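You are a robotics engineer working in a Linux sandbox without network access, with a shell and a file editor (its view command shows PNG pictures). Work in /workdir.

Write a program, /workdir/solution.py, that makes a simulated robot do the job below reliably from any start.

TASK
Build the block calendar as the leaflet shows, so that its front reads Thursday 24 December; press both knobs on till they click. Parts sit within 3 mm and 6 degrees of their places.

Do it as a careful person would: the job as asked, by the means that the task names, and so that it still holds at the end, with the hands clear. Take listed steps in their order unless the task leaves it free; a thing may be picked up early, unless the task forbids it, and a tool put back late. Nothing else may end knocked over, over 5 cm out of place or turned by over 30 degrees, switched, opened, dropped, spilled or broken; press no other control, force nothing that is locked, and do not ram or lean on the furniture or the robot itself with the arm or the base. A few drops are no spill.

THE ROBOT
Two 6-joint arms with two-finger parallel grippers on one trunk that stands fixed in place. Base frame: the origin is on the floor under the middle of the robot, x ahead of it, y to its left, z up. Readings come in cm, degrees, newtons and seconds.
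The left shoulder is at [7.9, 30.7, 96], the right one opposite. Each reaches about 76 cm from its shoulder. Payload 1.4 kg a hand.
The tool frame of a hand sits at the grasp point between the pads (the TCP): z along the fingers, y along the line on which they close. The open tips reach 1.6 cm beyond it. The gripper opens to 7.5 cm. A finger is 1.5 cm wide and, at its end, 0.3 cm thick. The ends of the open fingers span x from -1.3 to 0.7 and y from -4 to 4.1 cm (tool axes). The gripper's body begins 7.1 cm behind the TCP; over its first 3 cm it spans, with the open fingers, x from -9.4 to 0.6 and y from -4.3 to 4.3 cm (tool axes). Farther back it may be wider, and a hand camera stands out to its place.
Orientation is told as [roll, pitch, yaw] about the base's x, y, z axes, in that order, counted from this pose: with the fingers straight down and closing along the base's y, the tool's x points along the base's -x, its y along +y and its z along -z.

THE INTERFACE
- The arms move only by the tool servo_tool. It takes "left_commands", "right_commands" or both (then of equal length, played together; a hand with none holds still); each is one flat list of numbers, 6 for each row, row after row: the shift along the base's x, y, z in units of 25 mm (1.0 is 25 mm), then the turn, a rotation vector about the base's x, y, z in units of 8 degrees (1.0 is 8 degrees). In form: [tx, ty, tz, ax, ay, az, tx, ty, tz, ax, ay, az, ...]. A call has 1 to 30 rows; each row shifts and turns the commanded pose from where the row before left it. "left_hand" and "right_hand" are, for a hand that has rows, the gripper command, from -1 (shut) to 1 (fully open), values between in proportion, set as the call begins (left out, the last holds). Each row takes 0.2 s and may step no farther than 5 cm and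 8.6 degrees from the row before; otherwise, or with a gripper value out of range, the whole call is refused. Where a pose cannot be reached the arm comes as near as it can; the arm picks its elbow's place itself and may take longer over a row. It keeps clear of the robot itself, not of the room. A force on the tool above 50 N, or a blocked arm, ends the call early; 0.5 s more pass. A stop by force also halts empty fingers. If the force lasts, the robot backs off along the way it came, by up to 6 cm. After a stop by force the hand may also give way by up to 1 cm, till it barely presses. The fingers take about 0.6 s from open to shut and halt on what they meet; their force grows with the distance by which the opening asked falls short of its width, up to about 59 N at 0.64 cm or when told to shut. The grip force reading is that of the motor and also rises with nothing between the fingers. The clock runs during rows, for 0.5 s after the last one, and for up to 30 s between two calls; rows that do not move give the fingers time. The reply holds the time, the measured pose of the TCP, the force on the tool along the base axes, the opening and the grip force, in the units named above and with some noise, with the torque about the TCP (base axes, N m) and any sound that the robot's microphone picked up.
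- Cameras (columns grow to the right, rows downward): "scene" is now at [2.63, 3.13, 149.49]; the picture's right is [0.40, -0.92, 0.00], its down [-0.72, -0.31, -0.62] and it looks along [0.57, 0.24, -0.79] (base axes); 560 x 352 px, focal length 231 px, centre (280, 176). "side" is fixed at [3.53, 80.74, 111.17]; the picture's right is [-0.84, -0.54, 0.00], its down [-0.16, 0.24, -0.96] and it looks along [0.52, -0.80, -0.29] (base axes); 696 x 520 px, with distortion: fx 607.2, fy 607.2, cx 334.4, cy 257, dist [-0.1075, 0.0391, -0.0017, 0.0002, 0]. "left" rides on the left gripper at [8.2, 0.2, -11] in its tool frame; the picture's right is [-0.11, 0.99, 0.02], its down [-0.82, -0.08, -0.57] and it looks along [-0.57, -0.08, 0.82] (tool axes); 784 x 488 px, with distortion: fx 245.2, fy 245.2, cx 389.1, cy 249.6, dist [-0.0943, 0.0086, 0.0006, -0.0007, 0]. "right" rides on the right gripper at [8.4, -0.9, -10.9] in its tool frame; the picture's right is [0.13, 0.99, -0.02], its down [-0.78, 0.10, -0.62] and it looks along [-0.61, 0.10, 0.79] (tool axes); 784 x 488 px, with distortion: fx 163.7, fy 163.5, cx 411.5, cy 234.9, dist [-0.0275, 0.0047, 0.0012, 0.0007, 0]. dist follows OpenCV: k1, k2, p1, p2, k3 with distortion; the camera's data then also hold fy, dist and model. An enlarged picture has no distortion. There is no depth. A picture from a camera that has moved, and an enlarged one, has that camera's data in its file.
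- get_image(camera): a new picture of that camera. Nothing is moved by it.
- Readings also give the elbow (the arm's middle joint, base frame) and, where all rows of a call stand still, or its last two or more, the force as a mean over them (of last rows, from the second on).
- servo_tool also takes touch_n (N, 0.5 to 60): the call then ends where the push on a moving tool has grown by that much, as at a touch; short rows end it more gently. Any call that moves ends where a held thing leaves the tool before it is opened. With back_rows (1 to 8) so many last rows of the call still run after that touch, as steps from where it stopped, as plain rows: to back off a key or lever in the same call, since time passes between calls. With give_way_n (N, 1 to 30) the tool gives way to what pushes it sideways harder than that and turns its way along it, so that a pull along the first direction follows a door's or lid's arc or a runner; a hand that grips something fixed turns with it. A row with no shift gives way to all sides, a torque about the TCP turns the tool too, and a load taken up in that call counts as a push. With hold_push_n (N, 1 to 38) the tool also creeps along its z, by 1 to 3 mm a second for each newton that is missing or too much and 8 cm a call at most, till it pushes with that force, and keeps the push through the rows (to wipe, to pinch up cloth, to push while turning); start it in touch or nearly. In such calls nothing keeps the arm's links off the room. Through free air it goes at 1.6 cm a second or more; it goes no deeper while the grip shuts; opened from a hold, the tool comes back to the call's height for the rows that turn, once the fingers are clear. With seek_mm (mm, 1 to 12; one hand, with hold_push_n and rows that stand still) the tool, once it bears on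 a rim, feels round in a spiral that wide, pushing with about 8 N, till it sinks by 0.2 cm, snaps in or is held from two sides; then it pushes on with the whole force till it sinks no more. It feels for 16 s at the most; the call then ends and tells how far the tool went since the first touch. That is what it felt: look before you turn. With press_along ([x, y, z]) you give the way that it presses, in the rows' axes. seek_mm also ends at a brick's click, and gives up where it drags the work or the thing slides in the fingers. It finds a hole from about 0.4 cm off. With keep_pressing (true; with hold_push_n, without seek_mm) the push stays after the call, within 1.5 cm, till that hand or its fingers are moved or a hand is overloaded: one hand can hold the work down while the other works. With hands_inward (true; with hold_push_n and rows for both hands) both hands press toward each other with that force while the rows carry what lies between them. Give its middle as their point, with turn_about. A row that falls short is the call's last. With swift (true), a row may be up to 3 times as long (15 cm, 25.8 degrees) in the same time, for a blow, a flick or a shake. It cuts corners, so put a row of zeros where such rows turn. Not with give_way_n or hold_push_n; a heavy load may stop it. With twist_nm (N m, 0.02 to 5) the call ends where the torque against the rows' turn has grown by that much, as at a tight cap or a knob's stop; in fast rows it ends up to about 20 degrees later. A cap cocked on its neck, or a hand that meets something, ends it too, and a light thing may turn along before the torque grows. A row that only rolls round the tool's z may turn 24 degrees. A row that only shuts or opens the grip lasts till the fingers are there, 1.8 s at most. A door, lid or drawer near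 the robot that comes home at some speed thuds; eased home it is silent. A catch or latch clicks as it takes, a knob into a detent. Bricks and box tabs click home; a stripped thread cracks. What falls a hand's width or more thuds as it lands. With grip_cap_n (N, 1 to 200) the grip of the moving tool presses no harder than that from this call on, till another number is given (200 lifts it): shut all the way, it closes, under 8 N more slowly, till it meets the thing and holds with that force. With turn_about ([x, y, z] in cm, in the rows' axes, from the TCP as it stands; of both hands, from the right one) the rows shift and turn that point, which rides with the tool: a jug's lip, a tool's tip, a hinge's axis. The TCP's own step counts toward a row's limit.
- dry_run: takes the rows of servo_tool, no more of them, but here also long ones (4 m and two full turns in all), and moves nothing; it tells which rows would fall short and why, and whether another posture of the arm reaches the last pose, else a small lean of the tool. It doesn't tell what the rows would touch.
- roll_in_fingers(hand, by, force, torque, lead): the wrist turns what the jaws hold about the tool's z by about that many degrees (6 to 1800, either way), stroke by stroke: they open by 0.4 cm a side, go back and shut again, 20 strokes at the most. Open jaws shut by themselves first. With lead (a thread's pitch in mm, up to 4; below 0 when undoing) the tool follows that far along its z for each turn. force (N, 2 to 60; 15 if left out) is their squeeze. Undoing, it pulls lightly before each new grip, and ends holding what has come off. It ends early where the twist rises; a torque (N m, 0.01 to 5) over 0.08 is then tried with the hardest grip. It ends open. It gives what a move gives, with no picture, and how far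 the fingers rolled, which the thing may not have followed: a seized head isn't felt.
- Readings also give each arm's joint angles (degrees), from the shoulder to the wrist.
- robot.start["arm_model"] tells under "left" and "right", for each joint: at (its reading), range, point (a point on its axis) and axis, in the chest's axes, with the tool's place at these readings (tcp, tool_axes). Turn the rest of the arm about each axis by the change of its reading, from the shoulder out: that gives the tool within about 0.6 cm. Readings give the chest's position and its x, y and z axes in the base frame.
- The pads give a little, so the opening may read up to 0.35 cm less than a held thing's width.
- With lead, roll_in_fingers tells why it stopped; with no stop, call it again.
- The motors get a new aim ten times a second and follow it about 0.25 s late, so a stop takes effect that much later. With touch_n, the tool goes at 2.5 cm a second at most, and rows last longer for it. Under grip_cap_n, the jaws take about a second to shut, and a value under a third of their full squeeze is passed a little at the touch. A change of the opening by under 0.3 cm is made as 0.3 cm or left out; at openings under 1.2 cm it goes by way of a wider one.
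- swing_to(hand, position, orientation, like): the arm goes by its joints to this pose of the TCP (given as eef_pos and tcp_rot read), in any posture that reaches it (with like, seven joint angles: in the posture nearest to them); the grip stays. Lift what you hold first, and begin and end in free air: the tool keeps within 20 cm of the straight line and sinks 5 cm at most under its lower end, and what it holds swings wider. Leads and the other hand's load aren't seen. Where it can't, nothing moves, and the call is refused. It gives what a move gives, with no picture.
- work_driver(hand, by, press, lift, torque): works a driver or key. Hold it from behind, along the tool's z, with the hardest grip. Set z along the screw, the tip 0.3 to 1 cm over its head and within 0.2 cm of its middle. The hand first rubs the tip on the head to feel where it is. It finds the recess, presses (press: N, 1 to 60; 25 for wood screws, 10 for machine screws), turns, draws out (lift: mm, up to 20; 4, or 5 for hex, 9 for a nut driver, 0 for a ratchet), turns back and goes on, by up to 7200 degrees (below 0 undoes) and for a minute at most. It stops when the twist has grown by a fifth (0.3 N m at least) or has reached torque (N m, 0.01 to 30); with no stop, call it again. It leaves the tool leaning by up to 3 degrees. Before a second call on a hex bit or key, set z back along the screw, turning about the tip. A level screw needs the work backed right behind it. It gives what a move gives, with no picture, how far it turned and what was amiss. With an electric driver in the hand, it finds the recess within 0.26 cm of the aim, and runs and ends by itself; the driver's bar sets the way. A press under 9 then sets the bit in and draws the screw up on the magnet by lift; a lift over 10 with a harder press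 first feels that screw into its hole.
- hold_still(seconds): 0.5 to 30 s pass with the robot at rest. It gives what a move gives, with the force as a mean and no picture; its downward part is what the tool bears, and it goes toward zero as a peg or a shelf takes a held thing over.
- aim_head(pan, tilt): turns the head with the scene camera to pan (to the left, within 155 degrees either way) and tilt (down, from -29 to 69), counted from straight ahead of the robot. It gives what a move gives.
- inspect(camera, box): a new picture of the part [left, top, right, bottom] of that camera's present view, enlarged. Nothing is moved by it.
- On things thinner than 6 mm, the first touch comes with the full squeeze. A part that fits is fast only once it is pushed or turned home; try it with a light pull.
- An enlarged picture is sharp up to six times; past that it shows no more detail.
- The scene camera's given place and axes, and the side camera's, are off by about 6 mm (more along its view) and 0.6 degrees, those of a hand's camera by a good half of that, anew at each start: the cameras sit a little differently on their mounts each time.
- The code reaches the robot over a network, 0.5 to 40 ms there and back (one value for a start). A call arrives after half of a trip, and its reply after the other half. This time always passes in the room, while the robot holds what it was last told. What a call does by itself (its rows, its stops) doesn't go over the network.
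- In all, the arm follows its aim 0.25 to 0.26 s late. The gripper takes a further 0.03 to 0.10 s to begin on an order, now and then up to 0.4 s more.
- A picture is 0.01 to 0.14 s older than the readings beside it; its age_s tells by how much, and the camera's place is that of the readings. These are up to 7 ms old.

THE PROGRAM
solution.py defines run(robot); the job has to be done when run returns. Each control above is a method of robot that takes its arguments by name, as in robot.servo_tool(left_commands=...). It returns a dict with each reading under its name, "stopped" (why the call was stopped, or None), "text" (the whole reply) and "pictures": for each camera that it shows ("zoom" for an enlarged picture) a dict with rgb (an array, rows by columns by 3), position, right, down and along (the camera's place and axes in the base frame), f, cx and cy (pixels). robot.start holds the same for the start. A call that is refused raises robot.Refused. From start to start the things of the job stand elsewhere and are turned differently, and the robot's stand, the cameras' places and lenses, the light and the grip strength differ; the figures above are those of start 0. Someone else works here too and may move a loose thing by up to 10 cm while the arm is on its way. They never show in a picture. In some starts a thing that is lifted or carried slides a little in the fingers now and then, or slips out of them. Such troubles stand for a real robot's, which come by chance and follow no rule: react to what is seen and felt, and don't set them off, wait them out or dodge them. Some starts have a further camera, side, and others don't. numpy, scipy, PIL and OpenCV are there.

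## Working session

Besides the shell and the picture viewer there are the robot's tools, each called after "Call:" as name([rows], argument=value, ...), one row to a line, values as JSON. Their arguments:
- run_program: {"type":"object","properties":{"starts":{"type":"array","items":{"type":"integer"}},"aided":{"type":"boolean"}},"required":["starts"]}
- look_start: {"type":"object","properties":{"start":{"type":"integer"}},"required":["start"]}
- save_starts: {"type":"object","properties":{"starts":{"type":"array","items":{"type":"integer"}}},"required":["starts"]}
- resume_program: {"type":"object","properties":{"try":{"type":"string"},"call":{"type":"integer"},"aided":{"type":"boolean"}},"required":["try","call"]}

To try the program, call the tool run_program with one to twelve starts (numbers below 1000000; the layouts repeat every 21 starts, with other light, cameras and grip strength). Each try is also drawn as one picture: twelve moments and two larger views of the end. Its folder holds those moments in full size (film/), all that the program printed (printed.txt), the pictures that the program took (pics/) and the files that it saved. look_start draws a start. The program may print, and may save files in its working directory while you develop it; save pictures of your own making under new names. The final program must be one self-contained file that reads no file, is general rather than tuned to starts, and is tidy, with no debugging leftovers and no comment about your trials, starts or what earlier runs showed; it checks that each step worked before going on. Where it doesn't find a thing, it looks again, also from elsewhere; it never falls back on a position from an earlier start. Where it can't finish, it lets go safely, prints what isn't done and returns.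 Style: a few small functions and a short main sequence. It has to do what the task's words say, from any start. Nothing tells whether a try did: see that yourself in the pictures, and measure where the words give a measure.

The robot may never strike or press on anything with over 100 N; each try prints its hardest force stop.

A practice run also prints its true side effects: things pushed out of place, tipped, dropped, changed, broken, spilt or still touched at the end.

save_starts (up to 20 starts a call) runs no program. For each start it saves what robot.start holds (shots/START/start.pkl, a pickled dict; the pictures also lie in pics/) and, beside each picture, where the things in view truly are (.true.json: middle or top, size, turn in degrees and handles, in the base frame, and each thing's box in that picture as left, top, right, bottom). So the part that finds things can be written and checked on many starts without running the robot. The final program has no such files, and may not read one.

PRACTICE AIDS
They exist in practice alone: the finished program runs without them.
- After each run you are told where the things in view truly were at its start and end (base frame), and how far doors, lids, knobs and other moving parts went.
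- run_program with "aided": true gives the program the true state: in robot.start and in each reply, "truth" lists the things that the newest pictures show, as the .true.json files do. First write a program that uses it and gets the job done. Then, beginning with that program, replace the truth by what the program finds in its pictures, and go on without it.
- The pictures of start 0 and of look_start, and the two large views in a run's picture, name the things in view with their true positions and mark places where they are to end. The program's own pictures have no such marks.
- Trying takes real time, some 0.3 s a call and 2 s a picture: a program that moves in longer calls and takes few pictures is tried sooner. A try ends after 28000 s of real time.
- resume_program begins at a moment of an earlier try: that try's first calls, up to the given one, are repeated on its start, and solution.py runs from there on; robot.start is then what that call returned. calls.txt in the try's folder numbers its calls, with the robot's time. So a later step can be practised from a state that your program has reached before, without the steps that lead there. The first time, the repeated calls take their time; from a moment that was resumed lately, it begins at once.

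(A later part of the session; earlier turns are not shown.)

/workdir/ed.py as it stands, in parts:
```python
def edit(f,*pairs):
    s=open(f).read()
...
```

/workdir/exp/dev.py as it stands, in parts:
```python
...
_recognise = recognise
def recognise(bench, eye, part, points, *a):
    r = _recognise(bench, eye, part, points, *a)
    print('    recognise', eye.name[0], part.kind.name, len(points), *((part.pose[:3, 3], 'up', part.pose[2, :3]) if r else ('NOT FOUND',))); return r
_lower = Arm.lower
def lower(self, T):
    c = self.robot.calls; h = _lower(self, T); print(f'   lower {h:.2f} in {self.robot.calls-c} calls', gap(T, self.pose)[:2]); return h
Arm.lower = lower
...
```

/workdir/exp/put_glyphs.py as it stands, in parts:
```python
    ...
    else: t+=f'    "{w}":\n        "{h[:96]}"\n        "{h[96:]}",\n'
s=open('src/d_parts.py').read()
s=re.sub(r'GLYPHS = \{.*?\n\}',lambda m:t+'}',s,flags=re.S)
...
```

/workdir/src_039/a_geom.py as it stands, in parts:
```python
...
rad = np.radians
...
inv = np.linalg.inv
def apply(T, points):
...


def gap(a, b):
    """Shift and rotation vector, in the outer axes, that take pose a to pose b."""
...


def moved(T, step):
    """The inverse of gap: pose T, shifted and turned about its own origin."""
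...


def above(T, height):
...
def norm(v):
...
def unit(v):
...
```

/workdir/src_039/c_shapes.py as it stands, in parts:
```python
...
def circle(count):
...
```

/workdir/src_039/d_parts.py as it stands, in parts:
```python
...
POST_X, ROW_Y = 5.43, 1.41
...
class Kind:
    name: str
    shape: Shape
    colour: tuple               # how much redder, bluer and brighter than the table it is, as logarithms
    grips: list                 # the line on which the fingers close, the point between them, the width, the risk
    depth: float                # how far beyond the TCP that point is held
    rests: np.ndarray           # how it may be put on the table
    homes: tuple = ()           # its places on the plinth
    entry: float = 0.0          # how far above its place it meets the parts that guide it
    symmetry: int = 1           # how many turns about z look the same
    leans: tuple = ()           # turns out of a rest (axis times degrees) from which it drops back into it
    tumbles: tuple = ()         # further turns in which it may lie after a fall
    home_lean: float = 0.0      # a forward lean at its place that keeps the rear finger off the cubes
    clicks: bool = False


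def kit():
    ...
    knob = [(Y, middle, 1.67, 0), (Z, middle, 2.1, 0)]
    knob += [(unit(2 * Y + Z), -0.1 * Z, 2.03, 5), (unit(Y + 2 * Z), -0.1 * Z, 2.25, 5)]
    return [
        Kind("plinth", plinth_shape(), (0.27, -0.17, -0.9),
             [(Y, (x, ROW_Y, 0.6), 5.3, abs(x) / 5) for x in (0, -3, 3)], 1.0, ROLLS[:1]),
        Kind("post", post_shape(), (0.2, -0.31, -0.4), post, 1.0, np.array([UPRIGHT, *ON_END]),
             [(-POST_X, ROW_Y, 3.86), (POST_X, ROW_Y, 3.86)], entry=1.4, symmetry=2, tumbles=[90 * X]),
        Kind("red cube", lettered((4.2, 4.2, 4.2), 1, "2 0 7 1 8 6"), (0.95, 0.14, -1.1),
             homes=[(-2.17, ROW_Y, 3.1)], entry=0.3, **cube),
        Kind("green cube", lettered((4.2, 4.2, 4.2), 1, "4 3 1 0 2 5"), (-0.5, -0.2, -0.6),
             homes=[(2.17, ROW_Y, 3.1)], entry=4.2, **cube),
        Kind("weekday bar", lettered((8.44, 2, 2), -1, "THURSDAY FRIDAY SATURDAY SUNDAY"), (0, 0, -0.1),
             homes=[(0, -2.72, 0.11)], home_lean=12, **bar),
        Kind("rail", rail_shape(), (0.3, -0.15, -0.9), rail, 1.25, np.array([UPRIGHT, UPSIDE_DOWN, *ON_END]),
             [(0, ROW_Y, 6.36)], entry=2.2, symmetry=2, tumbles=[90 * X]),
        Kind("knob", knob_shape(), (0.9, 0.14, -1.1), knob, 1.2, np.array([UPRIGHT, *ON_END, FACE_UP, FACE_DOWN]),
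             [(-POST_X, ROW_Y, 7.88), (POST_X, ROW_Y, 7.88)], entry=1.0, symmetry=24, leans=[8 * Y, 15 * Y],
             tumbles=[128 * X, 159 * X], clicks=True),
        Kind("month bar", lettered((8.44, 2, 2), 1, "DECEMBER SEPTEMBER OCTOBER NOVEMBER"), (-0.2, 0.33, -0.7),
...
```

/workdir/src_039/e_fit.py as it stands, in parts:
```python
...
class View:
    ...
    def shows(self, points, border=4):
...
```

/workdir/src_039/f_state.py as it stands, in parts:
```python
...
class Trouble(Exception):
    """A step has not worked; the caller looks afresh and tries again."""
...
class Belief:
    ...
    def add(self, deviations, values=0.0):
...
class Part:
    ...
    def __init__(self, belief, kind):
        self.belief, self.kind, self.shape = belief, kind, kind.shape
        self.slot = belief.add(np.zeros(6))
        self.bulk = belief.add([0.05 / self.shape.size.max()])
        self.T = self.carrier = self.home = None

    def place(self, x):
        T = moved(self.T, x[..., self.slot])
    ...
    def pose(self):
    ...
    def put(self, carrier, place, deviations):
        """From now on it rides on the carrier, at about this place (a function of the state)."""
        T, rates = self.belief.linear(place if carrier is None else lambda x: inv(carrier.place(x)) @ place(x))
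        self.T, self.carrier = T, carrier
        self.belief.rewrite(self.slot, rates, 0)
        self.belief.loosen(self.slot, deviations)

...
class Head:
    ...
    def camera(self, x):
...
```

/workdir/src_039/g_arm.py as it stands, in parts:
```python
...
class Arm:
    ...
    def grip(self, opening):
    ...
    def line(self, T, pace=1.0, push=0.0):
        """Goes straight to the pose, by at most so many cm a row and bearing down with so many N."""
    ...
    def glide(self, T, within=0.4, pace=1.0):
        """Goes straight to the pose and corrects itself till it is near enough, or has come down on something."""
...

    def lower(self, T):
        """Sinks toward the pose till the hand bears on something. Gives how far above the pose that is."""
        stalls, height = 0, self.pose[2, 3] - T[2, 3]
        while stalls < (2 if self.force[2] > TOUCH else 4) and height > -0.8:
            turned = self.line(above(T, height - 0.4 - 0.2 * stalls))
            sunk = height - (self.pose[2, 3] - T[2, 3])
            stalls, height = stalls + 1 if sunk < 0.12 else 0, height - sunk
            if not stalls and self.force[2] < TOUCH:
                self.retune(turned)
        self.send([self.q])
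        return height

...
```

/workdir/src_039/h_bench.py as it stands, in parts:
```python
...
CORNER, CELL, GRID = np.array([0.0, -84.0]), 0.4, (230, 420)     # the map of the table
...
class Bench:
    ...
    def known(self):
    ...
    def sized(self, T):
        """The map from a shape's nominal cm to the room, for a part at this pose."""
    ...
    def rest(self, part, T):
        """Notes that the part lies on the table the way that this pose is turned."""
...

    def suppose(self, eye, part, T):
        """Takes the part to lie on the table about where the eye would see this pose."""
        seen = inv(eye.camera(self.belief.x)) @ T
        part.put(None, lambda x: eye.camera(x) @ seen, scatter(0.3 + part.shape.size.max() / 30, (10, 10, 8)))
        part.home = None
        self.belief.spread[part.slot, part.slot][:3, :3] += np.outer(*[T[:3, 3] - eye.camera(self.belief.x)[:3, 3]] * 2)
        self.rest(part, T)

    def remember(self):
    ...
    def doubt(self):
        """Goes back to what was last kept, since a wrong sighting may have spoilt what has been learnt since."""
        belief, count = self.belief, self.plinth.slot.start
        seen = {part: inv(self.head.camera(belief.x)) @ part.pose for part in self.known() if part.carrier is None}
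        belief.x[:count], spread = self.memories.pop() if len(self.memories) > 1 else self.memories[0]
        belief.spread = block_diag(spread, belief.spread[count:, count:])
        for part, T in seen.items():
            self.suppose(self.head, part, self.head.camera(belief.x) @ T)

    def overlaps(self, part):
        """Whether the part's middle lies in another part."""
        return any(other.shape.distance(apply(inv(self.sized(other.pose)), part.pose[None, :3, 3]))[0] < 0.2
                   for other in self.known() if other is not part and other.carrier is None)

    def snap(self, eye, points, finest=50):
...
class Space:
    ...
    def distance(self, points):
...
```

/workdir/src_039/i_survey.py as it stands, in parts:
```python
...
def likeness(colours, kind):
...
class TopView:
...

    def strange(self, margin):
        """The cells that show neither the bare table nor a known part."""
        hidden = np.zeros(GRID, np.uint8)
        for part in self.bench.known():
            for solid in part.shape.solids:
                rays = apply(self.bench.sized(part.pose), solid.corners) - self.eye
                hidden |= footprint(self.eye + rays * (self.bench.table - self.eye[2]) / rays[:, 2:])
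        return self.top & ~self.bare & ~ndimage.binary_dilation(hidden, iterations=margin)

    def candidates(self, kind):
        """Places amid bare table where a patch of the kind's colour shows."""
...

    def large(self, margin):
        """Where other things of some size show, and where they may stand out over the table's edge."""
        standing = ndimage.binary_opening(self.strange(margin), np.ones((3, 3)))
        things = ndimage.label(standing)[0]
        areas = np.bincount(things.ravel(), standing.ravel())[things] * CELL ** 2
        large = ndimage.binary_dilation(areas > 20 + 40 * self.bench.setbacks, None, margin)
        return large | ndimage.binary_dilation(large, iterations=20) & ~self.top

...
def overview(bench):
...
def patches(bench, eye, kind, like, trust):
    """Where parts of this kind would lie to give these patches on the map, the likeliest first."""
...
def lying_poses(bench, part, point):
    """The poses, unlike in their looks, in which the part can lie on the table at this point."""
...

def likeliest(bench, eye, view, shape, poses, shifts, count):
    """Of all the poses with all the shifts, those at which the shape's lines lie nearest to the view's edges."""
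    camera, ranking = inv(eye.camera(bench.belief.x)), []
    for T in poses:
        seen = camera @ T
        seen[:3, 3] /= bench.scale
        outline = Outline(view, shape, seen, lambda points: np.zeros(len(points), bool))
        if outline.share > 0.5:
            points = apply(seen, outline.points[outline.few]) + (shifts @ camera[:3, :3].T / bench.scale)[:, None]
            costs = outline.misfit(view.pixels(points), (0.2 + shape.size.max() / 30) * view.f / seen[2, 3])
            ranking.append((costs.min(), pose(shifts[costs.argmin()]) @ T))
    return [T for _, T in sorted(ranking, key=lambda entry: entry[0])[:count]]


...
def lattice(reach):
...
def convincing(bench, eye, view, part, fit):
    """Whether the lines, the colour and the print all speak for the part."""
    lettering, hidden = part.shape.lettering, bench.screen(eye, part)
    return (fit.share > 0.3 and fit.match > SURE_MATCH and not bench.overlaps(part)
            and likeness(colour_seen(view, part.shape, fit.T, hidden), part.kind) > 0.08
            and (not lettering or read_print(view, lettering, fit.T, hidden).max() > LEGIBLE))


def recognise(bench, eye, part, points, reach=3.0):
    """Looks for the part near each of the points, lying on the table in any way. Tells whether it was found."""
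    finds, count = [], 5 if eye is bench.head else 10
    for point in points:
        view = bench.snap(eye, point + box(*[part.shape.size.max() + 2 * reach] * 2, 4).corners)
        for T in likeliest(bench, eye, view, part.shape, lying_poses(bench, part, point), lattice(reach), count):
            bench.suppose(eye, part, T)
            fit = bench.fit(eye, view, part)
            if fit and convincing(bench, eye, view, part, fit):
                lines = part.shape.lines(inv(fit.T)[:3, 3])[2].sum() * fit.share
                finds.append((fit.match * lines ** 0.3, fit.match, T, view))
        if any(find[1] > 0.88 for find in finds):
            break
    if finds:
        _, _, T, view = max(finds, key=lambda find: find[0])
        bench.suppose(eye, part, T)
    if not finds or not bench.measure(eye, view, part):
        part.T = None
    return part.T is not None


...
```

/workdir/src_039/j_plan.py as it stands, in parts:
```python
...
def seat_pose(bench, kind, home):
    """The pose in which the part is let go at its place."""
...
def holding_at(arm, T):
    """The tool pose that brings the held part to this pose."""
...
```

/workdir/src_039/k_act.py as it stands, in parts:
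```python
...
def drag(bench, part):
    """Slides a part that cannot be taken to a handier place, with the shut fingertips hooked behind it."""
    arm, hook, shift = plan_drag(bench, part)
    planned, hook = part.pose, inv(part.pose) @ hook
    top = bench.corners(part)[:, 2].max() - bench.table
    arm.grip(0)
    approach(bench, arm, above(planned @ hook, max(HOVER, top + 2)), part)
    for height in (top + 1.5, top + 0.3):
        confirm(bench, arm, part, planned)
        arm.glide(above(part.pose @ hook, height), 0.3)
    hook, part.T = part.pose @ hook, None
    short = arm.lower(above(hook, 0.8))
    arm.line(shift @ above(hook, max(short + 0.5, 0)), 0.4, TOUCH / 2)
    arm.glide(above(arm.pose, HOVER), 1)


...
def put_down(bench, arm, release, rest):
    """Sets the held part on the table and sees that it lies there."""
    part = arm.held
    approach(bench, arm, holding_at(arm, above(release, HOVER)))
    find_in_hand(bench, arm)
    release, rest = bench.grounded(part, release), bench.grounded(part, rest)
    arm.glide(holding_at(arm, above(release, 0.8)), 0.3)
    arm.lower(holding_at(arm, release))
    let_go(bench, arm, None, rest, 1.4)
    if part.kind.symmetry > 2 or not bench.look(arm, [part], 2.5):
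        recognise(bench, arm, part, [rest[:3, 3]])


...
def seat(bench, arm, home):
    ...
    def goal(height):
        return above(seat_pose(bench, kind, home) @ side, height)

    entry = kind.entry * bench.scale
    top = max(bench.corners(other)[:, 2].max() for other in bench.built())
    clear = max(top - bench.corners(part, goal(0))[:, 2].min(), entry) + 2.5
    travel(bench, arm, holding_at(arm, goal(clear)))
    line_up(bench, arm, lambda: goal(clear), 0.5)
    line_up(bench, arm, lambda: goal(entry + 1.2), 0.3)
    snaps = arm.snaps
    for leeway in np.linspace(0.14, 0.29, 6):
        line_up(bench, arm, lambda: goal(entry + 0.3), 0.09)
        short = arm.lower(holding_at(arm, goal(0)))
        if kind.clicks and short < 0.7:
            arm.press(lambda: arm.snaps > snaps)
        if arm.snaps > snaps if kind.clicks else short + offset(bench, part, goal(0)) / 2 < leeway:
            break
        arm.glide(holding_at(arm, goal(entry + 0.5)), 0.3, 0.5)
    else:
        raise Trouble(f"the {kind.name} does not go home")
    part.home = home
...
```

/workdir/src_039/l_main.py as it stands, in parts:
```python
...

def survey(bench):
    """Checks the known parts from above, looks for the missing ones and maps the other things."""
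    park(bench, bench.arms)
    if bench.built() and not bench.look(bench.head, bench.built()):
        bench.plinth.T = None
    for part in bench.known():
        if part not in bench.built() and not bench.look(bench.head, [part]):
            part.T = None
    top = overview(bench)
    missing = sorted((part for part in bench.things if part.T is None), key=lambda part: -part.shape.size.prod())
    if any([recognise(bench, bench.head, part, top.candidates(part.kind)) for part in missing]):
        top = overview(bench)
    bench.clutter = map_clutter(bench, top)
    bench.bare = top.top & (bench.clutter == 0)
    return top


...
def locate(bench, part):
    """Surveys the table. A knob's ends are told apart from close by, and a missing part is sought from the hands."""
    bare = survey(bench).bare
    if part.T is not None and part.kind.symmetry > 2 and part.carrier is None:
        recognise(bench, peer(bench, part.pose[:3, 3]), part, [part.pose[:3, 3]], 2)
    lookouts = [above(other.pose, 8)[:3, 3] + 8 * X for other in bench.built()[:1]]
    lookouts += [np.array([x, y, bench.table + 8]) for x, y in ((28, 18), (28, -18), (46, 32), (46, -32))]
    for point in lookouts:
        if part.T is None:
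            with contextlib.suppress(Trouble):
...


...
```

View /workdir/tmp/a.png

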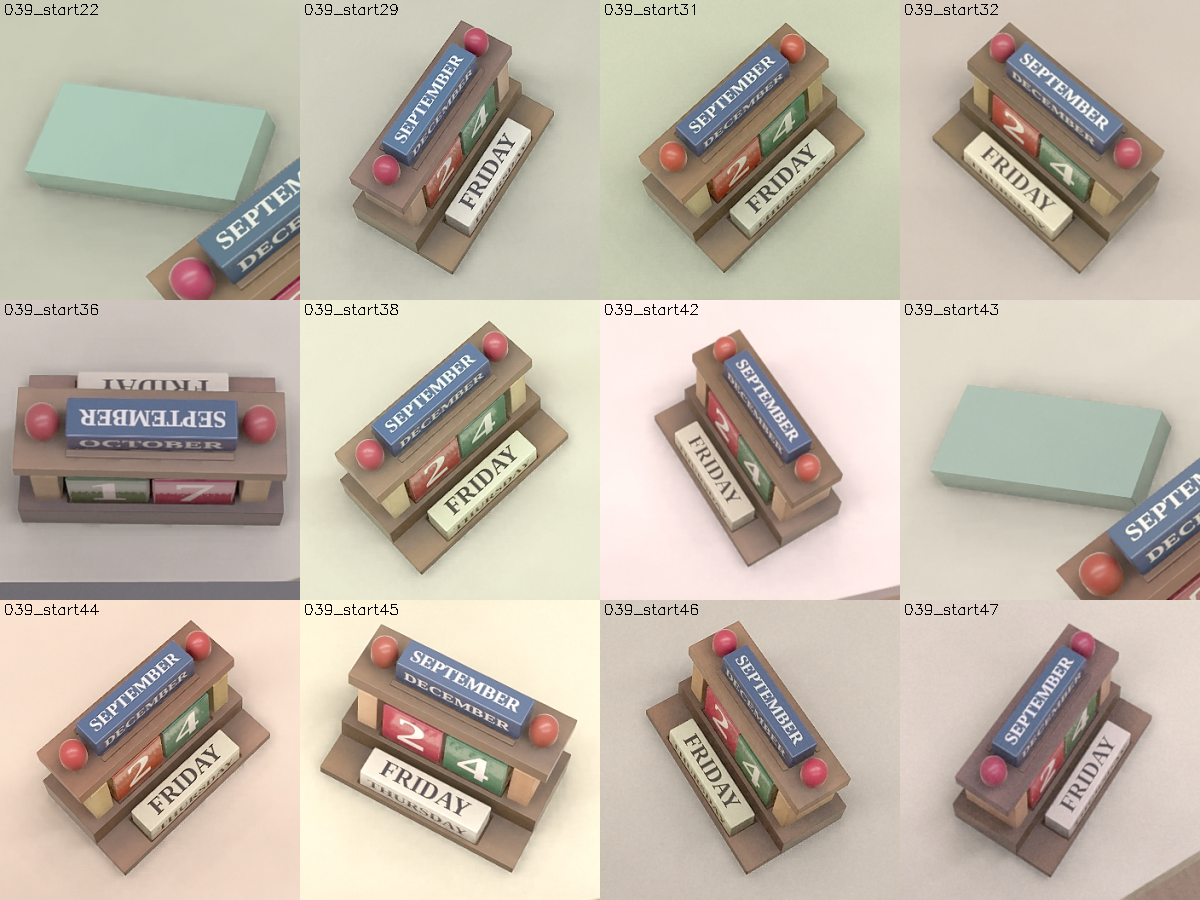

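```bash
cd /workdir && python3 - <<'EOF'
from ed import *
edit('src/d_parts.py',
 ("    clicks: bool = False","    aside: float = 0.0          # how far to the right of its place it has most room to come down\n    clicks: bool = False"),
 ("homes=[(-2.17, ROW_Y, 3.1)], entry=0.3, **cube)","homes=[(-2.19, ROW_Y, 3.1)], entry=0.3, aside=0.4, **cube)"),
 ("homes=[(2.17, ROW_Y, 3.1)], entry=4.2, **cube)","homes=[(2.19, ROW_Y, 3.1)], entry=4.5, aside=0.18, **cube)"))
edit('src/g_arm.py',
 ('''    def lower(self, T):
        """Sinks toward the pose till the hand bears on something. Gives how far above the pose that is."""
        stalls, height = 0, self.pose[2, 3] - T[2, 3]
''','''    def lower(self, way):
        """Sinks along the way, which gives a pose for each height, till the hand bears on something. Gives that height."""
        stalls, height = 0, self.pose[2, 3] - way(0)[2, 3]
'''),
 ("self.line(above(T, height - 0.4 - 0.2 * stalls))","self.line(way(height - 0.4 - 0.2 * stalls))"))
edit('src/k_act.py',
 ("arm.lower(above(hook, 0.8))","arm.lower(lambda height: above(hook, height + 0.8))"),
 ("arm.lower(holding_at(arm, release))","arm.lower(lambda height: holding_at(arm, above(release, height)))"),
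 ("arm.lower(holding_at(arm, goal(0)))","arm.lower(lambda height: holding_at(arm, goal(height)))"),
 ("        return above(seat_pose(bench, kind, home) @ side, height)\n","        return above(seat_pose(bench, kind, home) @ pose(np.interp(height, (1.5, 3), (0, kind.aside)) * X) @ side, height)\n"))
edit('src/f_state.py',
 ("        self.T = self.carrier = self.home = None\n","        self.T = self.carrier = self.home = None\n        self.propped = False        # whether it has come to lie on something other than the table\n"),
 ("        self.T, self.carrier = T, carrier\n","        self.T, self.carrier, self.propped = T, carrier, False\n"))
edit('src/h_bench.py',
 ('''    def suppose(self, eye, part, T):
        """Takes the part to lie on the table about where the eye would see this pose."""
''','''    def suppose(self, eye, part, T, propped):
        """Takes the part to lie about where the eye would see this pose: flat on the table, unless it is propped."""
'''),
 ('''        part.home = None
        self.belief.spread[part.slot, part.slot][:3, :3] += np.outer(*[T[:3, 3] - eye.camera(self.belief.x)[:3, 3]] * 2)
        self.rest(part, T)
''','''        part.home, part.propped = None, propped
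        ray = (T[:3, 3] - eye.camera(self.belief.x)[:3, 3]) * (0.03 if propped else 1)
        self.belief.spread[part.slot, part.slot][:3, :3] += np.outer(ray, ray)
        if not propped:
            self.rest(part, T)
'''),
 ("self.head.camera(belief.x) @ T)","self.head.camera(belief.x) @ T, part.propped)"),
 ('''        """Whether the part's middle lies in another part."""
        return any(other.shape.distance(apply(inv(self.sized(other.pose)), part.pose[None, :3, 3]))[0] < 0.2
                   for other in self.known() if other is not part and other.carrier is None)
''','''        """Whether the part's middle lies in another part, or its twin in the same line of sight."""
        middle = part.pose[:3, 3]
        sight = unit(middle - eye.camera(self.belief.x)[:3, 3])
        return any(other.shape.distance(apply(inv(self.sized(other.pose)), middle[None]))[0] < (-0.6 if part.propped else 0.2)
                   or other.kind is part.kind and norm(np.cross(other.pose[:3, 3] - middle, sight)) < 0.8
                   for other in self.known() if other is not part)
'''),
 ("    def overlaps(self, part):","    def overlaps(self, eye, part):"))
edit('src/i_survey.py',
 ("bench.overlaps(part)","bench.overlaps(eye, part)"),
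 ('''def likeliest(''','''def propped_poses(bench, part, point):
    """The poses in which the part may have come to lie on other things, with its middle at this point."""
    tilts = pose(point, rad(25) * np.array([0 * X, *circle(6)]))
    return [tilt @ pose(-T[:3, 3]) @ T for T in lying_poses(bench, part, point) for tilt in tilts]


def likeliest('''),
 ('''def recognise(bench, eye, part, points, reach=3.0):
    """Looks for the part near each of the points, lying on the table in any way. Tells whether it was found."""
    finds, count = [], 5 if eye is bench.head else 10
''','''def recognise(bench, eye, part, points, reach=3.0, propped=False):
    """Looks for the part near each of the points, lying in any way. Tells whether it was found."""
    finds, count = [], 16 if propped else 5 if eye is bench.head else 10
'''),
 ('''        for T in likeliest(bench, eye, view, part.shape, lying_poses(bench, part, point), lattice(reach), count):
            bench.suppose(eye, part, T)
''','''        poses = (propped_poses if propped else lying_poses)(bench, part, point)
        for T in likeliest(bench, eye, view, part.shape, poses, lattice(reach), count):
            bench.suppose(eye, part, T, propped)
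'''),
 ('''        bench.suppose(eye, part, T)
    if not finds''','''        bench.suppose(eye, part, T, propped)
    if not finds'''),
 ('''    def large(self, margin):''','''    def perches(self, kind):
        """Places on or beside the known parts where a patch of the kind's colour shows."""
        bench, points = self.bench, []
        beside = ndimage.binary_dilation(self.covered(), iterations=12) & ~self.bare
        heights = ndimage.uniform_filter(np.minimum(bench.heights(), 9) * (bench.clutter == 0), 5)
        for point in patches(bench, self.eye, kind, beside * likeness(self.colours, kind), 1):
            ray = point + np.outer(np.linspace(0, 0.14, 21), self.eye - point)
            cells = np.clip(((ray[:, :2] - CORNER) / CELL).astype(int), 0, np.subtract(GRID, 1))
            points.append(ray[ray[:, 2] - point[2] <= heights[tuple(cells.T)]][-1])
        return points

    def large(self, margin):'''),
 ('''    def strange(self, margin):
        """The cells that show neither the bare table nor a known part."""
''','''    def covered(self):
        """The cells that show a known part."""
'''),
 ('''        return self.top & ~self.bare & ~ndimage.binary_dilation(hidden, iterations=margin)
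''','''        return hidden

    def strange(self, margin):
        """The cells that show neither the bare table nor a known part."""
        return self.top & ~self.bare & ~ndimage.binary_dilation(self.covered(), iterations=margin)
'''))
edit('src/l_main.py',
 ('''    if any([recognise(bench, bench.head, part, top.candidates(part.kind)) for part in missing]):
        top = overview(bench)
''','''    for part in missing:
        recognise(bench, bench.head, part, top.candidates(part.kind))
    if wanted and wanted.T is None:
        recognise(bench, bench.head, wanted, top.perches(wanted.kind), propped=True)
    if any(part.T is not None for part in missing):
        top = overview(bench)
'''),
 ("def survey(bench):","def survey(bench, wanted=None):"),
 ("survey(bench).bare","survey(bench, part).bare"))
edit('exp/dev.py',("gap(T, self.pose)[:2]); return h","gap(T(0), self.pose)[:2]); return h"),
 ("def recognise(bench, eye, part, points, *a):\n    r = _recognise(bench, eye, part, points, *a)","def recognise(bench, eye, part, points, *a, **k):\n    r = _recognise(bench, eye, part, points, *a, **k)"),
 ("part.kind.name, len(points), ","part.kind.name, len(points), *k, "))
EOF
cat > exp/drop.py <<'EOF'
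_line_up=line_up; DROP=dict(seen=set(),rng=None)
def line_up(bench, arm, goal, within):
    part=arm.held
    if DROP['rng'] is None: DROP['rng']=np.random.default_rng(int(abs(bench.robot.start['left_eef_pos'][0]*100)))
    rng=DROP['rng']
    if part not in DROP['seen']:
        DROP['seen'].add(part); u=rng.random()
        if u<.5:
            arm.glide(pose(np.append(rng.normal(size=2)*2,.5),Z*rng.normal()*.15)@pose(-arm.pose[:3,3])@arm.pose+np.pad(arm.pose[:3,3:],((0,1),(3,0))),1)
            arm.grip(arm.opening+2); arm.glide(above(arm.pose,5),2); raise Trouble(f'DROP {part.kind.name}')
        if u<.62:
            d=rng.normal(size=2); bench.plinth.T=moved(bench.plinth.T,[*(unit(d)*rng.uniform(2,8)),0,0,0,rng.normal()*.2]); print('SHIFT',part.kind.name)
    return _line_up(bench, arm, goal, within)
EOF
python3 build.py dev drop
```

```text
(no output)
```

Call:
run_program(starts=[31,35,39,44,28,38,40,30], aided=true)

```text
start 31: the program ran to its end; ended at 59 s after 61 calls; force stops 0; side effects: cal plinth is still touched; picture: runs/040_start31/film.png
truly, at the start (base frame, cm): calendar plinth middle [38.1, 9.1, 75.3], turned 136.0 degrees; red number cube middle [37.4, -15.6, 76.0], turned -39.0 degrees; green number cube middle [33.0, -8.8, 76.0], turned -175.0 degrees; weekday bar middle [39.4, 20.6, 75.0], turned -19.0 degrees; month bar middle [30.7, -27.5, 75.0], turned -100.0 degrees; side post middle [49.4, -1.8, 77.7], turned 165.0 degrees; side post middle [43.9, 25.9, 77.7], turned -88.0 degrees; top rail middle [49.3, -12.9, 74.8], turned -66.0 degrees; red knob middle [35.7, -33.1, 74.9], turned -63.0 degrees; red knob middle [31.3, -18.4, 74.9], turned 7.0 degrees; post holder middle [54.0, 15.2, 76.5],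 turned -88.0 degrees; leaflet middle [73.6, -16.2, 87.4], turned -99.0 degrees
truly, at the end (base frame, cm): calendar plinth middle [30.8, 6.2, 75.9], turned -44.0 degrees; red number cube middle [37.4, -15.6, 76.0], turned -39.0 degrees; green number cube middle [33.0, -8.8, 76.0], turned -175.0 degrees; weekday bar middle [39.4, 20.6, 75.0], turned -19.0 degrees; month bar middle [30.7, -27.5, 75.0], turned -100.0 degrees; side post middle [49.4, -1.8, 77.7], turned 165.0 degrees; side post middle [43.9, 25.9, 77.7], turned -88.0 degrees; top rail middle [49.3, -12.9, 74.8], turned -66.0 degrees; red knob middle [35.7, -33.1, 74.9], turned -63.0 degrees; red knob middle [31.3, -18.4, 74.9], turned 7.0 degrees; post holder middle [54.0, 15.2, 76.5], turned -88.0 degrees
1x Traceback (most recent call last): | 1x NameError: name 'T' is not defined | 1x CRASH | 1x real time 72

start 35: the program ran to its end; ended at 59 s after 72 calls; force stops 0; side effects: cal plinth is still touched; picture: runs/040_start35/film.png
truly, at the start (base frame, cm): calendar plinth middle [49.6, 16.4, 76.1], turned -116.0 degrees; red number cube middle [48.1, 44.3, 76.9], turned -79.0 degrees; green number cube middle [47.4, 3.8, 76.9], turned -5.0 degrees; weekday bar middle [35.9, 19.4, 75.8], turned -130.0 degrees; month bar middle [42.6, -6.4, 75.8], turned -105.0 degrees; side post middle [42.8, 35.0, 78.7], turned 109.0 degrees; side post middle [59.1, 0.1, 78.7], turned -111.0 degrees; top rail middle [57.4, -11.5, 75.5], turned -35.0 degrees; red knob middle [30.7, -9.4, 75.6], turned -50.0 degrees; red knob middle [36.9, -24.4, 75.6], turned -156.0 degrees; post holder middle [54.4, 35.0, 77.4], turned -135.0 degrees
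truly, at the end (base frame, cm): calendar plinth middle [32.3, 5.9, 76.2], turned -45.0 degrees; red number cube middle [48.1, 44.3, 76.9], turned -79.0 degrees; green number cube middle [47.4, 3.8, 76.9], turned -5.0 degrees; weekday bar middle [35.9, 19.4, 75.8], turned -130.0 degrees; month bar middle [42.6, -6.4, 75.8], turned -105.0 degrees; side post middle [42.8, 35.0, 78.7], turned 109.0 degrees; side post middle [59.1, 0.1, 78.7], turned -111.0 degrees; top rail middle [57.4, -11.5, 75.5], turned -35.0 degrees; red knob middle [30.7, -9.4, 75.6], turned -50.0 degrees; red knob middle [36.9, -24.4, 75.6], turned -156.0 degrees; post holder middle [54.4, 35.0, 77.4], turned -135.0 degrees; leaflet middle [76.5, 13.3, 87.2], turned -91.0 degrees
1x Traceback (most recent call last): | 1x NameError: name 'T' is not defined | 1x CRASH | 1x real time 74

start 39: the program ran to its end; ended at 55 s after 65 calls; force stops 0; side effects: cal plinth is still touched; picture: runs/040_start39/film.png
truly, at the start (base frame, cm): calendar plinth middle [47.1, 7.9, 75.0], turned -106.0 degrees; red number cube middle [51.3, 44.0, 75.8], turned -122.0 degrees; green number cube middle [49.5, -8.2, 75.8], turned -157.0 degrees; weekday bar middle [43.2, -18.9, 74.7], turned 109.0 degrees; month bar middle [43.5, 29.2, 74.7], turned 94.0 degrees; side post middle [35.5, 28.1, 77.6], turned -19.0 degrees; side post middle [44.8, 21.9, 77.6], turned -97.0 degrees; top rail middle [58.3, -19.1, 74.4], turned 99.0 degrees; red knob middle [49.8, 23.3, 74.6], turned 148.0 degrees; red knob middle [34.2, 7.8, 74.6], turned -73.0 degrees; post holder middle [55.9, 29.6, 74.7], turned -114.0 degrees; paperback middle [61.9, 55.9, 82.6], turned 148.0 degrees
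truly, at the end (base frame, cm): calendar plinth middle [30.8, -5.7, 75.6], turned -135.0 degrees; red number cube middle [51.3, 44.0, 75.8], turned -122.0 degrees; green number cube middle [49.5, -8.2, 75.8], turned -157.0 degrees; weekday bar middle [43.2, -18.9, 74.7], turned 109.0 degrees; month bar middle [43.5, 29.2, 74.7], turned 94.0 degrees; side post middle [35.5, 28.1, 77.6], turned -19.0 degrees; side post middle [44.8, 21.9, 77.6], turned -97.0 degrees; top rail middle [58.3, -19.1, 74.4], turned 99.0 degrees; red knob middle [49.8, 23.3, 74.6], turned 148.0 degrees; red knob middle [34.2, 7.8, 74.6], turned -73.0 degrees; post holder middle [55.9, 29.6, 74.7], turned -114.0 degrees
1x Traceback (most recent call last): | 1x NameError: name 'T' is not defined | 1x CRASH | 1x real time 68

start 44: the program ran to its end; ended at 52 s after 65 calls; force stops 0; side effects: cal plinth is still touched; picture: runs/040_start44/film.png
truly, at the start (base frame, cm): 
truly, at the end (base frame, cm): calendar plinth middle [31.9, 5.6, 76.4], turned -45.0 degrees; red number cube middle [46.5, 26.5, 76.9], turned -72.0 degrees; green number cube middle [48.6, 66.6, 76.9], turned -70.0 degrees; weekday bar middle [48.0, 10.0, 75.7], turned 97.0 degrees; month bar middle [28.8, 43.5, 75.7], turned -171.0 degrees; side post middle [32.7, 33.4, 78.9], turned 63.0 degrees; side post middle [35.0, 53.2, 78.9], turned -21.0 degrees; top rail middle [60.1, 8.8, 75.5], turned 39.0 degrees; red knob middle [39.8, 31.6, 75.6], turned 132.0 degrees; red knob middle [53.2, 47.7, 75.6], turned 93.0 degrees
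1x Traceback (most recent call last): | 1x NameError: name 'T' is not defined | 1x CRASH | 1x real time 67

start 28: the program ran to its end; ended at 41 s after 47 calls; force stops 0; side effects: none; picture: runs/040_start28/film.png
truly, at the start (base frame, cm): calendar plinth middle [57.7, 18.1, 74.9], turned -106.0 degrees; red number cube middle [49.8, 2.6, 75.6], turned -96.0 degrees; green number cube middle [48.2, 25.4, 75.6], turned -1.0 degrees; weekday bar middle [36.0, 39.9, 74.6], turned -160.0 degrees; month bar middle [38.9, 3.0, 74.6], turned -137.0 degrees; side post middle [46.3, 31.4, 77.3], turned -179.0 degrees; side post middle [42.8, 17.6, 77.3], turned 122.0 degrees; top rail middle [54.5, -10.1, 74.3], turned 161.0 degrees; red knob middle [44.7, -12.1, 74.4], turned 3.0 degrees; red knob middle [58.3, 28.0, 74.4], turned -1.0 degrees; post holder middle [57.9, 44.4, 74.6], turned -96.0 degrees
truly, at the end (base frame, cm): calendar plinth middle [57.7, 18.1, 74.9], turned -106.0 degrees; red number cube middle [49.8, 2.6, 75.6], turned -96.0 degrees; green number cube middle [48.2, 25.4, 75.6], turned -1.0 degrees; weekday bar middle [36.0, 39.9, 74.6], turned -160.0 degrees; month bar middle [38.9, 3.0, 74.6], turned -137.0 degrees; side post middle [46.3, 31.4, 77.3], turned -179.0 degrees; side post middle [42.8, 17.6, 77.3], turned 122.0 degrees; top rail middle [54.5, -10.1, 74.3], turned 161.0 degrees; red knob middle [44.7, -12.1, 74.4], turned 3.0 degrees; red knob middle [58.3, 28.0, 74.4], turned -1.0 degrees; leaflet middle [77.5, 9.1, 86.3], turned -88.0 degrees; post holder middle [57.9, 44.4, 74.6], turned -96.0 degrees; pack of blue card middle [90.9, 55.5, 74.7], turned -73.0 degrees
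1x Traceback (most recent call last): | 1x NameError: name 'T' is not defined | 1x CRASH | 1x real time 47

start 38: the program ran to its end; ended at 53 s after 61 calls; force stops 0; side effects: cal plinth is still touched; picture: runs/040_start38/film.png
truly, at the start (base frame, cm): calendar plinth middle [37.8, 7.1, 74.8], turned -146.0 degrees; red number cube middle [27.8, 24.5, 75.6], turned -39.0 degrees; green number cube middle [63.3, -3.1, 75.6], turned -118.0 degrees; weekday bar middle [38.4, -20.7, 74.5], turned -105.0 degrees; month bar middle [51.2, 46.5, 74.5], turned -168.0 degrees; side post middle [41.1, 25.9, 77.5], turned 126.0 degrees; side post middle [48.5, 13.8, 77.5], turned -152.0 degrees; top rail middle [62.2, -21.5, 74.2], turned 133.0 degrees; red knob middle [51.7, 2.9, 74.3], turned 55.0 degrees; red knob middle [60.5, 2.7, 74.3], turned 83.0 degrees; paperback middle [46.7, -41.6, 82.4], turned 99.0 degrees; spray bottle middle [32.3, 54.3, 87.0], turned 164.0 degrees; post holder middle [62.8, 26.5, 74.5], turned -106.0 degrees
truly, at the end (base frame, cm): calendar plinth middle [32.1, 7.0, 75.4], turned -45.0 degrees; red number cube middle [27.8, 24.5, 75.6], turned -39.0 degrees; green number cube middle [63.3, -3.1, 75.6], turned -118.0 degrees; weekday bar middle [38.4, -20.7, 74.5], turned -105.0 degrees; month bar middle [51.2, 46.5, 74.5], turned -168.0 degrees; side post middle [41.1, 25.9, 77.5], turned 126.0 degrees; side post middle [48.5, 13.8, 77.5], turned -152.0 degrees; top rail middle [62.2, -21.5, 74.2], turned 133.0 degrees; red knob middle [51.7, 2.9, 74.3], turned 55.0 degrees; red knob middle [60.5, 2.7, 74.3], turned 83.0 degrees; post holder middle [62.8, 26.5, 74.5], turned -106.0 degrees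; spray bottle middle [32.3, 54.3, 87.0], turned 164.0 degrees
1x Traceback (most recent call last): | 1x NameError: name 'T' is not defined | 1x CRASH | 1x real time 65

start 40: the program ran to its end; ended at 93 s after 115 calls; force stops 0; side effects: cal plinth is still touched; picture: runs/040_start40/film.png
truly, at the start (base frame, cm): calendar plinth middle [62.1, 2.9, 74.6], turned -167.0 degrees; red number cube middle [51.9, -14.2, 75.4], turned -84.0 degrees; green number cube middle [47.9, 1.7, 75.4], turned 39.0 degrees; weekday bar middle [41.4, -0.6, 74.4], turned -90.0 degrees; month bar middle [61.9, -32.3, 74.4], turned -72.0 degrees; side post middle [54.4, 17.6, 77.1], turned -28.0 degrees; side post middle [43.1, 35.1, 77.1], turned 84.0 degrees; top rail middle [68.0, -11.3, 74.1], turned -72.0 degrees; red knob middle [35.1, -19.1, 74.2], turned -155.0 degrees; red knob middle [42.6, -13.9, 74.2], turned -91.0 degrees; spray bottle middle [42.2, -38.4, 86.9], turned 178.0 degrees; post holder middle [59.1, 25.9, 74.4], turned -47.0 degrees
truly, at the end (base frame, cm): calendar plinth middle [33.2, 0.0, 75.3], turned -90.0 degrees; red number cube middle [51.9, -14.2, 75.4], turned -84.0 degrees; green number cube middle [47.9, 1.7, 75.4], turned 39.0 degrees; weekday bar middle [41.4, -0.6, 74.4], turned -90.0 degrees; month bar middle [61.9, -32.3, 74.4], turned -72.0 degrees; side post middle [54.4, 17.6, 77.1], turned -28.0 degrees; side post middle [43.1, 35.1, 77.1], turned 84.0 degrees; top rail middle [68.0, -11.3, 74.1], turned -72.0 degrees; red knob middle [35.1, -19.1, 74.2], turned -155.0 degrees; red knob middle [42.6, -13.9, 74.2], turned -91.0 degrees; spray bottle middle [42.2, -38.4, 86.9], turned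 178.0 degrees; post holder middle [59.1, 25.9, 74.4], turned -47.0 degrees
1x the fingers missed the plinth | 1x Traceback (most recent call last): | 1x NameError: name 'T' is not defined | 1x CRASH | 1x real time 108

start 30: the program ran to its end; ended at 55 s after 64 calls; force stops 0; side effects: cal plinth is still touched; picture: runs/040_start30/film.png
truly, at the start (base frame, cm): 
truly, at the end (base frame, cm): 
1x Traceback (most recent call last): | 1x NameError: name 'T' is not defined | 1x CRASH | 1x real time 66
```

```bash
cd /workdir && python3 - <<'EOF'
from ed import *
edit('src/g_arm.py',
 ("        stalls, height = 0, self.pose[2, 3] - way(0)[2, 3]\n","        bottom = way(0)[2, 3]\n        stalls, height = 0, self.pose[2, 3] - bottom\n"),
 ("(self.pose[2, 3] - T[2, 3])","(self.pose[2, 3] - bottom)"))
EOF
cat >> build.py <<'EOF'
import dis,builtins
code=compile(open('solution.py').read(),'solution.py','exec'); ns={}; exec(code,ns)
def walk(c):
    for i in dis.get_instructions(c):
        if i.opname=='LOAD_GLOBAL' and i.argval not in ns and not hasattr(builtins,i.argval): print('UNDEFINED',i.argval,'in',c.co_name)
    for k in c.co_consts:
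        if hasattr(k,'co_code'): walk(k)
walk(code)
EOF
python3 build.py dev drop
```

```text
(no output)
```

Call:
run_program(starts=[31,35,39,44,38,30], aided=true)

```text
start 31: the program ran to its end; ended at 1494 s after 1545 calls; force stops 0; side effects: none; picture: runs/041_start31/film.png
truly, at the start (base frame, cm): calendar plinth middle [38.1, 9.1, 75.3], turned 136.0 degrees; red number cube middle [37.4, -15.6, 76.0], turned -39.0 degrees; green number cube middle [33.0, -8.8, 76.0], turned -175.0 degrees; weekday bar middle [39.4, 20.6, 75.0], turned -19.0 degrees; month bar middle [30.7, -27.5, 75.0], turned -100.0 degrees; side post middle [49.4, -1.8, 77.7], turned 165.0 degrees; side post middle [43.9, 25.9, 77.7], turned -88.0 degrees; top rail middle [49.3, -12.9, 74.8], turned -66.0 degrees; red knob middle [35.7, -33.1, 74.9], turned -63.0 degrees; red knob middle [31.3, -18.4, 74.9], turned 7.0 degrees; post holder middle [54.0, 15.2, 76.5], turned -88.0 degrees; leaflet middle [73.6, -16.2, 87.4], turned -99.0 degrees
truly, at the end (base frame, cm): calendar plinth middle [30.9, 6.3, 75.3], turned -44.0 degrees; red number cube middle [30.3, 8.6, 78.2], turned -44.0 degrees; green number cube middle [33.2, 5.8, 78.2], turned -44.0 degrees; weekday bar middle [29.2, 4.5, 75.4], turned -44.0 degrees; month bar middle [30.7, -27.5, 75.0], turned -100.0 degrees; side post middle [28.2, 10.7, 78.9], turned -44.0 degrees; side post middle [35.4, 3.8, 78.9], turned -44.0 degrees; top rail middle [31.9, 7.3, 81.2], turned 136.0 degrees; red knob middle [35.7, -33.1, 74.9], turned -63.0 degrees; red knob middle [29.5, 12.0, 82.6], turned -9.0 degrees
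1x the plinth does not lie as it did | 1x the post does not lie as it did | 1x the left arm does not reach | 2x DROP post | 1x SHIFT green cube | 1x the green cube and its place are not both in sight | 1x DROP knob | 7x the knob is nowhere to be seen | 1x Not done: knob, knob, month bar. | 1x real time 1398

start 35: the program ran to its end; ended at 1143 s after 1273 calls; force stops 0; side effects: none; picture: runs/041_start35/film.png
truly, at the start (base frame, cm): calendar plinth middle [49.6, 16.4, 76.1], turned -116.0 degrees; red number cube middle [48.1, 44.3, 76.9], turned -79.0 degrees; green number cube middle [47.4, 3.8, 76.9], turned -5.0 degrees; weekday bar middle [35.9, 19.4, 75.8], turned -130.0 degrees; month bar middle [42.6, -6.4, 75.8], turned -105.0 degrees; side post middle [42.8, 35.0, 78.7], turned 109.0 degrees; side post middle [59.1, 0.1, 78.7], turned -111.0 degrees; top rail middle [57.4, -11.5, 75.5], turned -35.0 degrees; red knob middle [30.7, -9.4, 75.6], turned -50.0 degrees; red knob middle [36.9, -24.4, 75.6], turned -156.0 degrees; post holder middle [54.4, 35.0, 77.4], turned -135.0 degrees
truly, at the end (base frame, cm): calendar plinth middle [32.8, 7.6, 76.1], turned -30.0 degrees; red number cube middle [31.6, 9.9, 79.1], turned -30.0 degrees; green number cube middle [35.3, 7.8, 79.1], turned -30.0 degrees; weekday bar middle [31.4, 5.3, 76.2], turned -30.0 degrees; month bar middle [42.6, -6.4, 75.8], turned -105.0 degrees; side post middle [28.9, 11.5, 79.9], turned 150.0 degrees; side post middle [38.1, 6.1, 79.9], turned 150.0 degrees; top rail middle [28.4, -19.6, 75.5], turned 28.0 degrees; red knob middle [30.7, -9.4, 75.6], turned -50.0 degrees; red knob middle [36.9, -24.4, 75.6], turned -156.0 degrees
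1x SHIFT post | 1x the post and its place are not both in sight | 1x DROP red cube | 1x SHIFT rail | 5x the rail and its place are not both in sight | 3x the rail does not go home | 1x Not done: rail, knob, knob, month bar. | 1x real time 1132

start 39: the program ran to its end; ended at 138 s after 179 calls; force stops 0; side effects: none; picture: runs/041_start39/film.png
truly, at the start (base frame, cm): calendar plinth middle [47.1, 7.9, 75.0], turned -106.0 degrees; red number cube middle [51.3, 44.0, 75.8], turned -122.0 degrees; green number cube middle [49.5, -8.2, 75.8], turned -157.0 degrees; weekday bar middle [43.2, -18.9, 74.7], turned 109.0 degrees; month bar middle [43.5, 29.2, 74.7], turned 94.0 degrees; side post middle [35.5, 28.1, 77.6], turned -19.0 degrees; side post middle [44.8, 21.9, 77.6], turned -97.0 degrees; top rail middle [58.3, -19.1, 74.4], turned 99.0 degrees; red knob middle [49.8, 23.3, 74.6], turned 148.0 degrees; red knob middle [34.2, 7.8, 74.6], turned -73.0 degrees; post holder middle [55.9, 29.6, 74.7], turned -114.0 degrees; paperback middle [61.9, 55.9, 82.6], turned 148.0 degrees
truly, at the end (base frame, cm): calendar plinth middle [31.0, -5.7, 75.0], turned -135.0 degrees; red number cube middle [51.3, 44.0, 75.8], turned -122.0 degrees; green number cube middle [49.5, -8.2, 75.8], turned -157.0 degrees; weekday bar middle [43.2, -18.9, 74.7], turned 109.0 degrees; month bar middle [43.5, 29.2, 74.7], turned 94.0 degrees; side post middle [35.3, -1.9, 80.1], turned 52.0 degrees; side post middle [44.8, 21.9, 77.6], turned -97.0 degrees; top rail middle [58.3, -19.1, 74.4], turned 99.0 degrees; red knob middle [49.8, 23.3, 74.6], turned 148.0 degrees; red knob middle [34.2, 7.8, 74.6], turned -73.0 degrees
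1x DROP post | 1x Traceback (most recent call last): | 1x IndexError: index -1 is out of bounds for axis 0 with size 0 | 1x CRASH | 1x real time 145

start 44: the program ran to its end; ended at 154 s after 201 calls; force stops 0; side effects: none; picture: runs/041_start44/film.png
truly, at the start (base frame, cm): 
truly, at the end (base frame, cm): calendar plinth middle [32.1, 5.5, 76.1], turned -45.0 degrees; red number cube middle [46.5, 26.5, 76.9], turned -72.0 degrees; green number cube middle [48.6, 66.6, 76.9], turned -70.0 degrees; weekday bar middle [48.0, 10.0, 75.7], turned 97.0 degrees; month bar middle [28.8, 43.5, 75.7], turned -171.0 degrees; side post middle [34.2, 7.3, 81.5], turned -46.0 degrees; side post middle [35.0, 53.2, 78.9], turned -21.0 degrees; top rail middle [60.1, 8.8, 75.5], turned 39.0 degrees; red knob middle [39.8, 31.6, 75.6], turned 132.0 degrees; red knob middle [53.2, 47.7, 75.6], turned 93.0 degrees; spray bottle middle [15.9, 62.4, 88.2], turned -22.0 degrees
1x stopped in row 7 (left hand): the held thing left the tool; the comman | 1x DROP post | 1x Traceback (most recent call last): | 1x IndexError: index -1 is out of bounds for axis 0 with size 0 | 1x CRASH | 1x real time 156

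start 38: the program ran to its end; ended at 1170 s after 1278 calls; force stops 0; side effects: cal units on the floor; picture: runs/041_start38/film.png
truly, at the start (base frame, cm): calendar plinth middle [37.8, 7.1, 74.8], turned -146.0 degrees; red number cube middle [27.8, 24.5, 75.6], turned -39.0 degrees; green number cube middle [63.3, -3.1, 75.6], turned -118.0 degrees; weekday bar middle [38.4, -20.7, 74.5], turned -105.0 degrees; month bar middle [51.2, 46.5, 74.5], turned -168.0 degrees; side post middle [41.1, 25.9, 77.5], turned 126.0 degrees; side post middle [48.5, 13.8, 77.5], turned -152.0 degrees; top rail middle [62.2, -21.5, 74.2], turned 133.0 degrees; red knob middle [51.7, 2.9, 74.3], turned 55.0 degrees; red knob middle [60.5, 2.7, 74.3], turned 83.0 degrees; paperback middle [46.7, -41.6, 82.4], turned 99.0 degrees; spray bottle middle [32.3, 54.3, 87.0], turned 164.0 degrees; post holder middle [62.8, 26.5, 74.5], turned -106.0 degrees
truly, at the end (base frame, cm): 
1x DROP post | 1x the left arm does not reach | 1x stopped in row 8 (left hand): the held thing left the tool; the comman | 1x DROP red cube | 1x DROP green cube | 7x the green cube is nowhere to be seen | 1x Not done: green cube, weekday bar, rail, knob, knob, month bar. | 1x real time 1193

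start 30: the program ran to its end; ended at 611 s after 738 calls; force stops 0; side effects: cal day was dropped, not set down; picture: runs/041_start30/film.png
truly, at the start (base frame, cm): 
truly, at the end (base frame, cm): 
1x SHIFT red cube | 1x the red cube and its place are not both in sight | 1x DROP green cube | 1x the right arm does not reach | 7x neither hand gets at the weekday bar | 1x Not done: weekday bar, rail, knob, knob, month bar. | 1x real time 622
```

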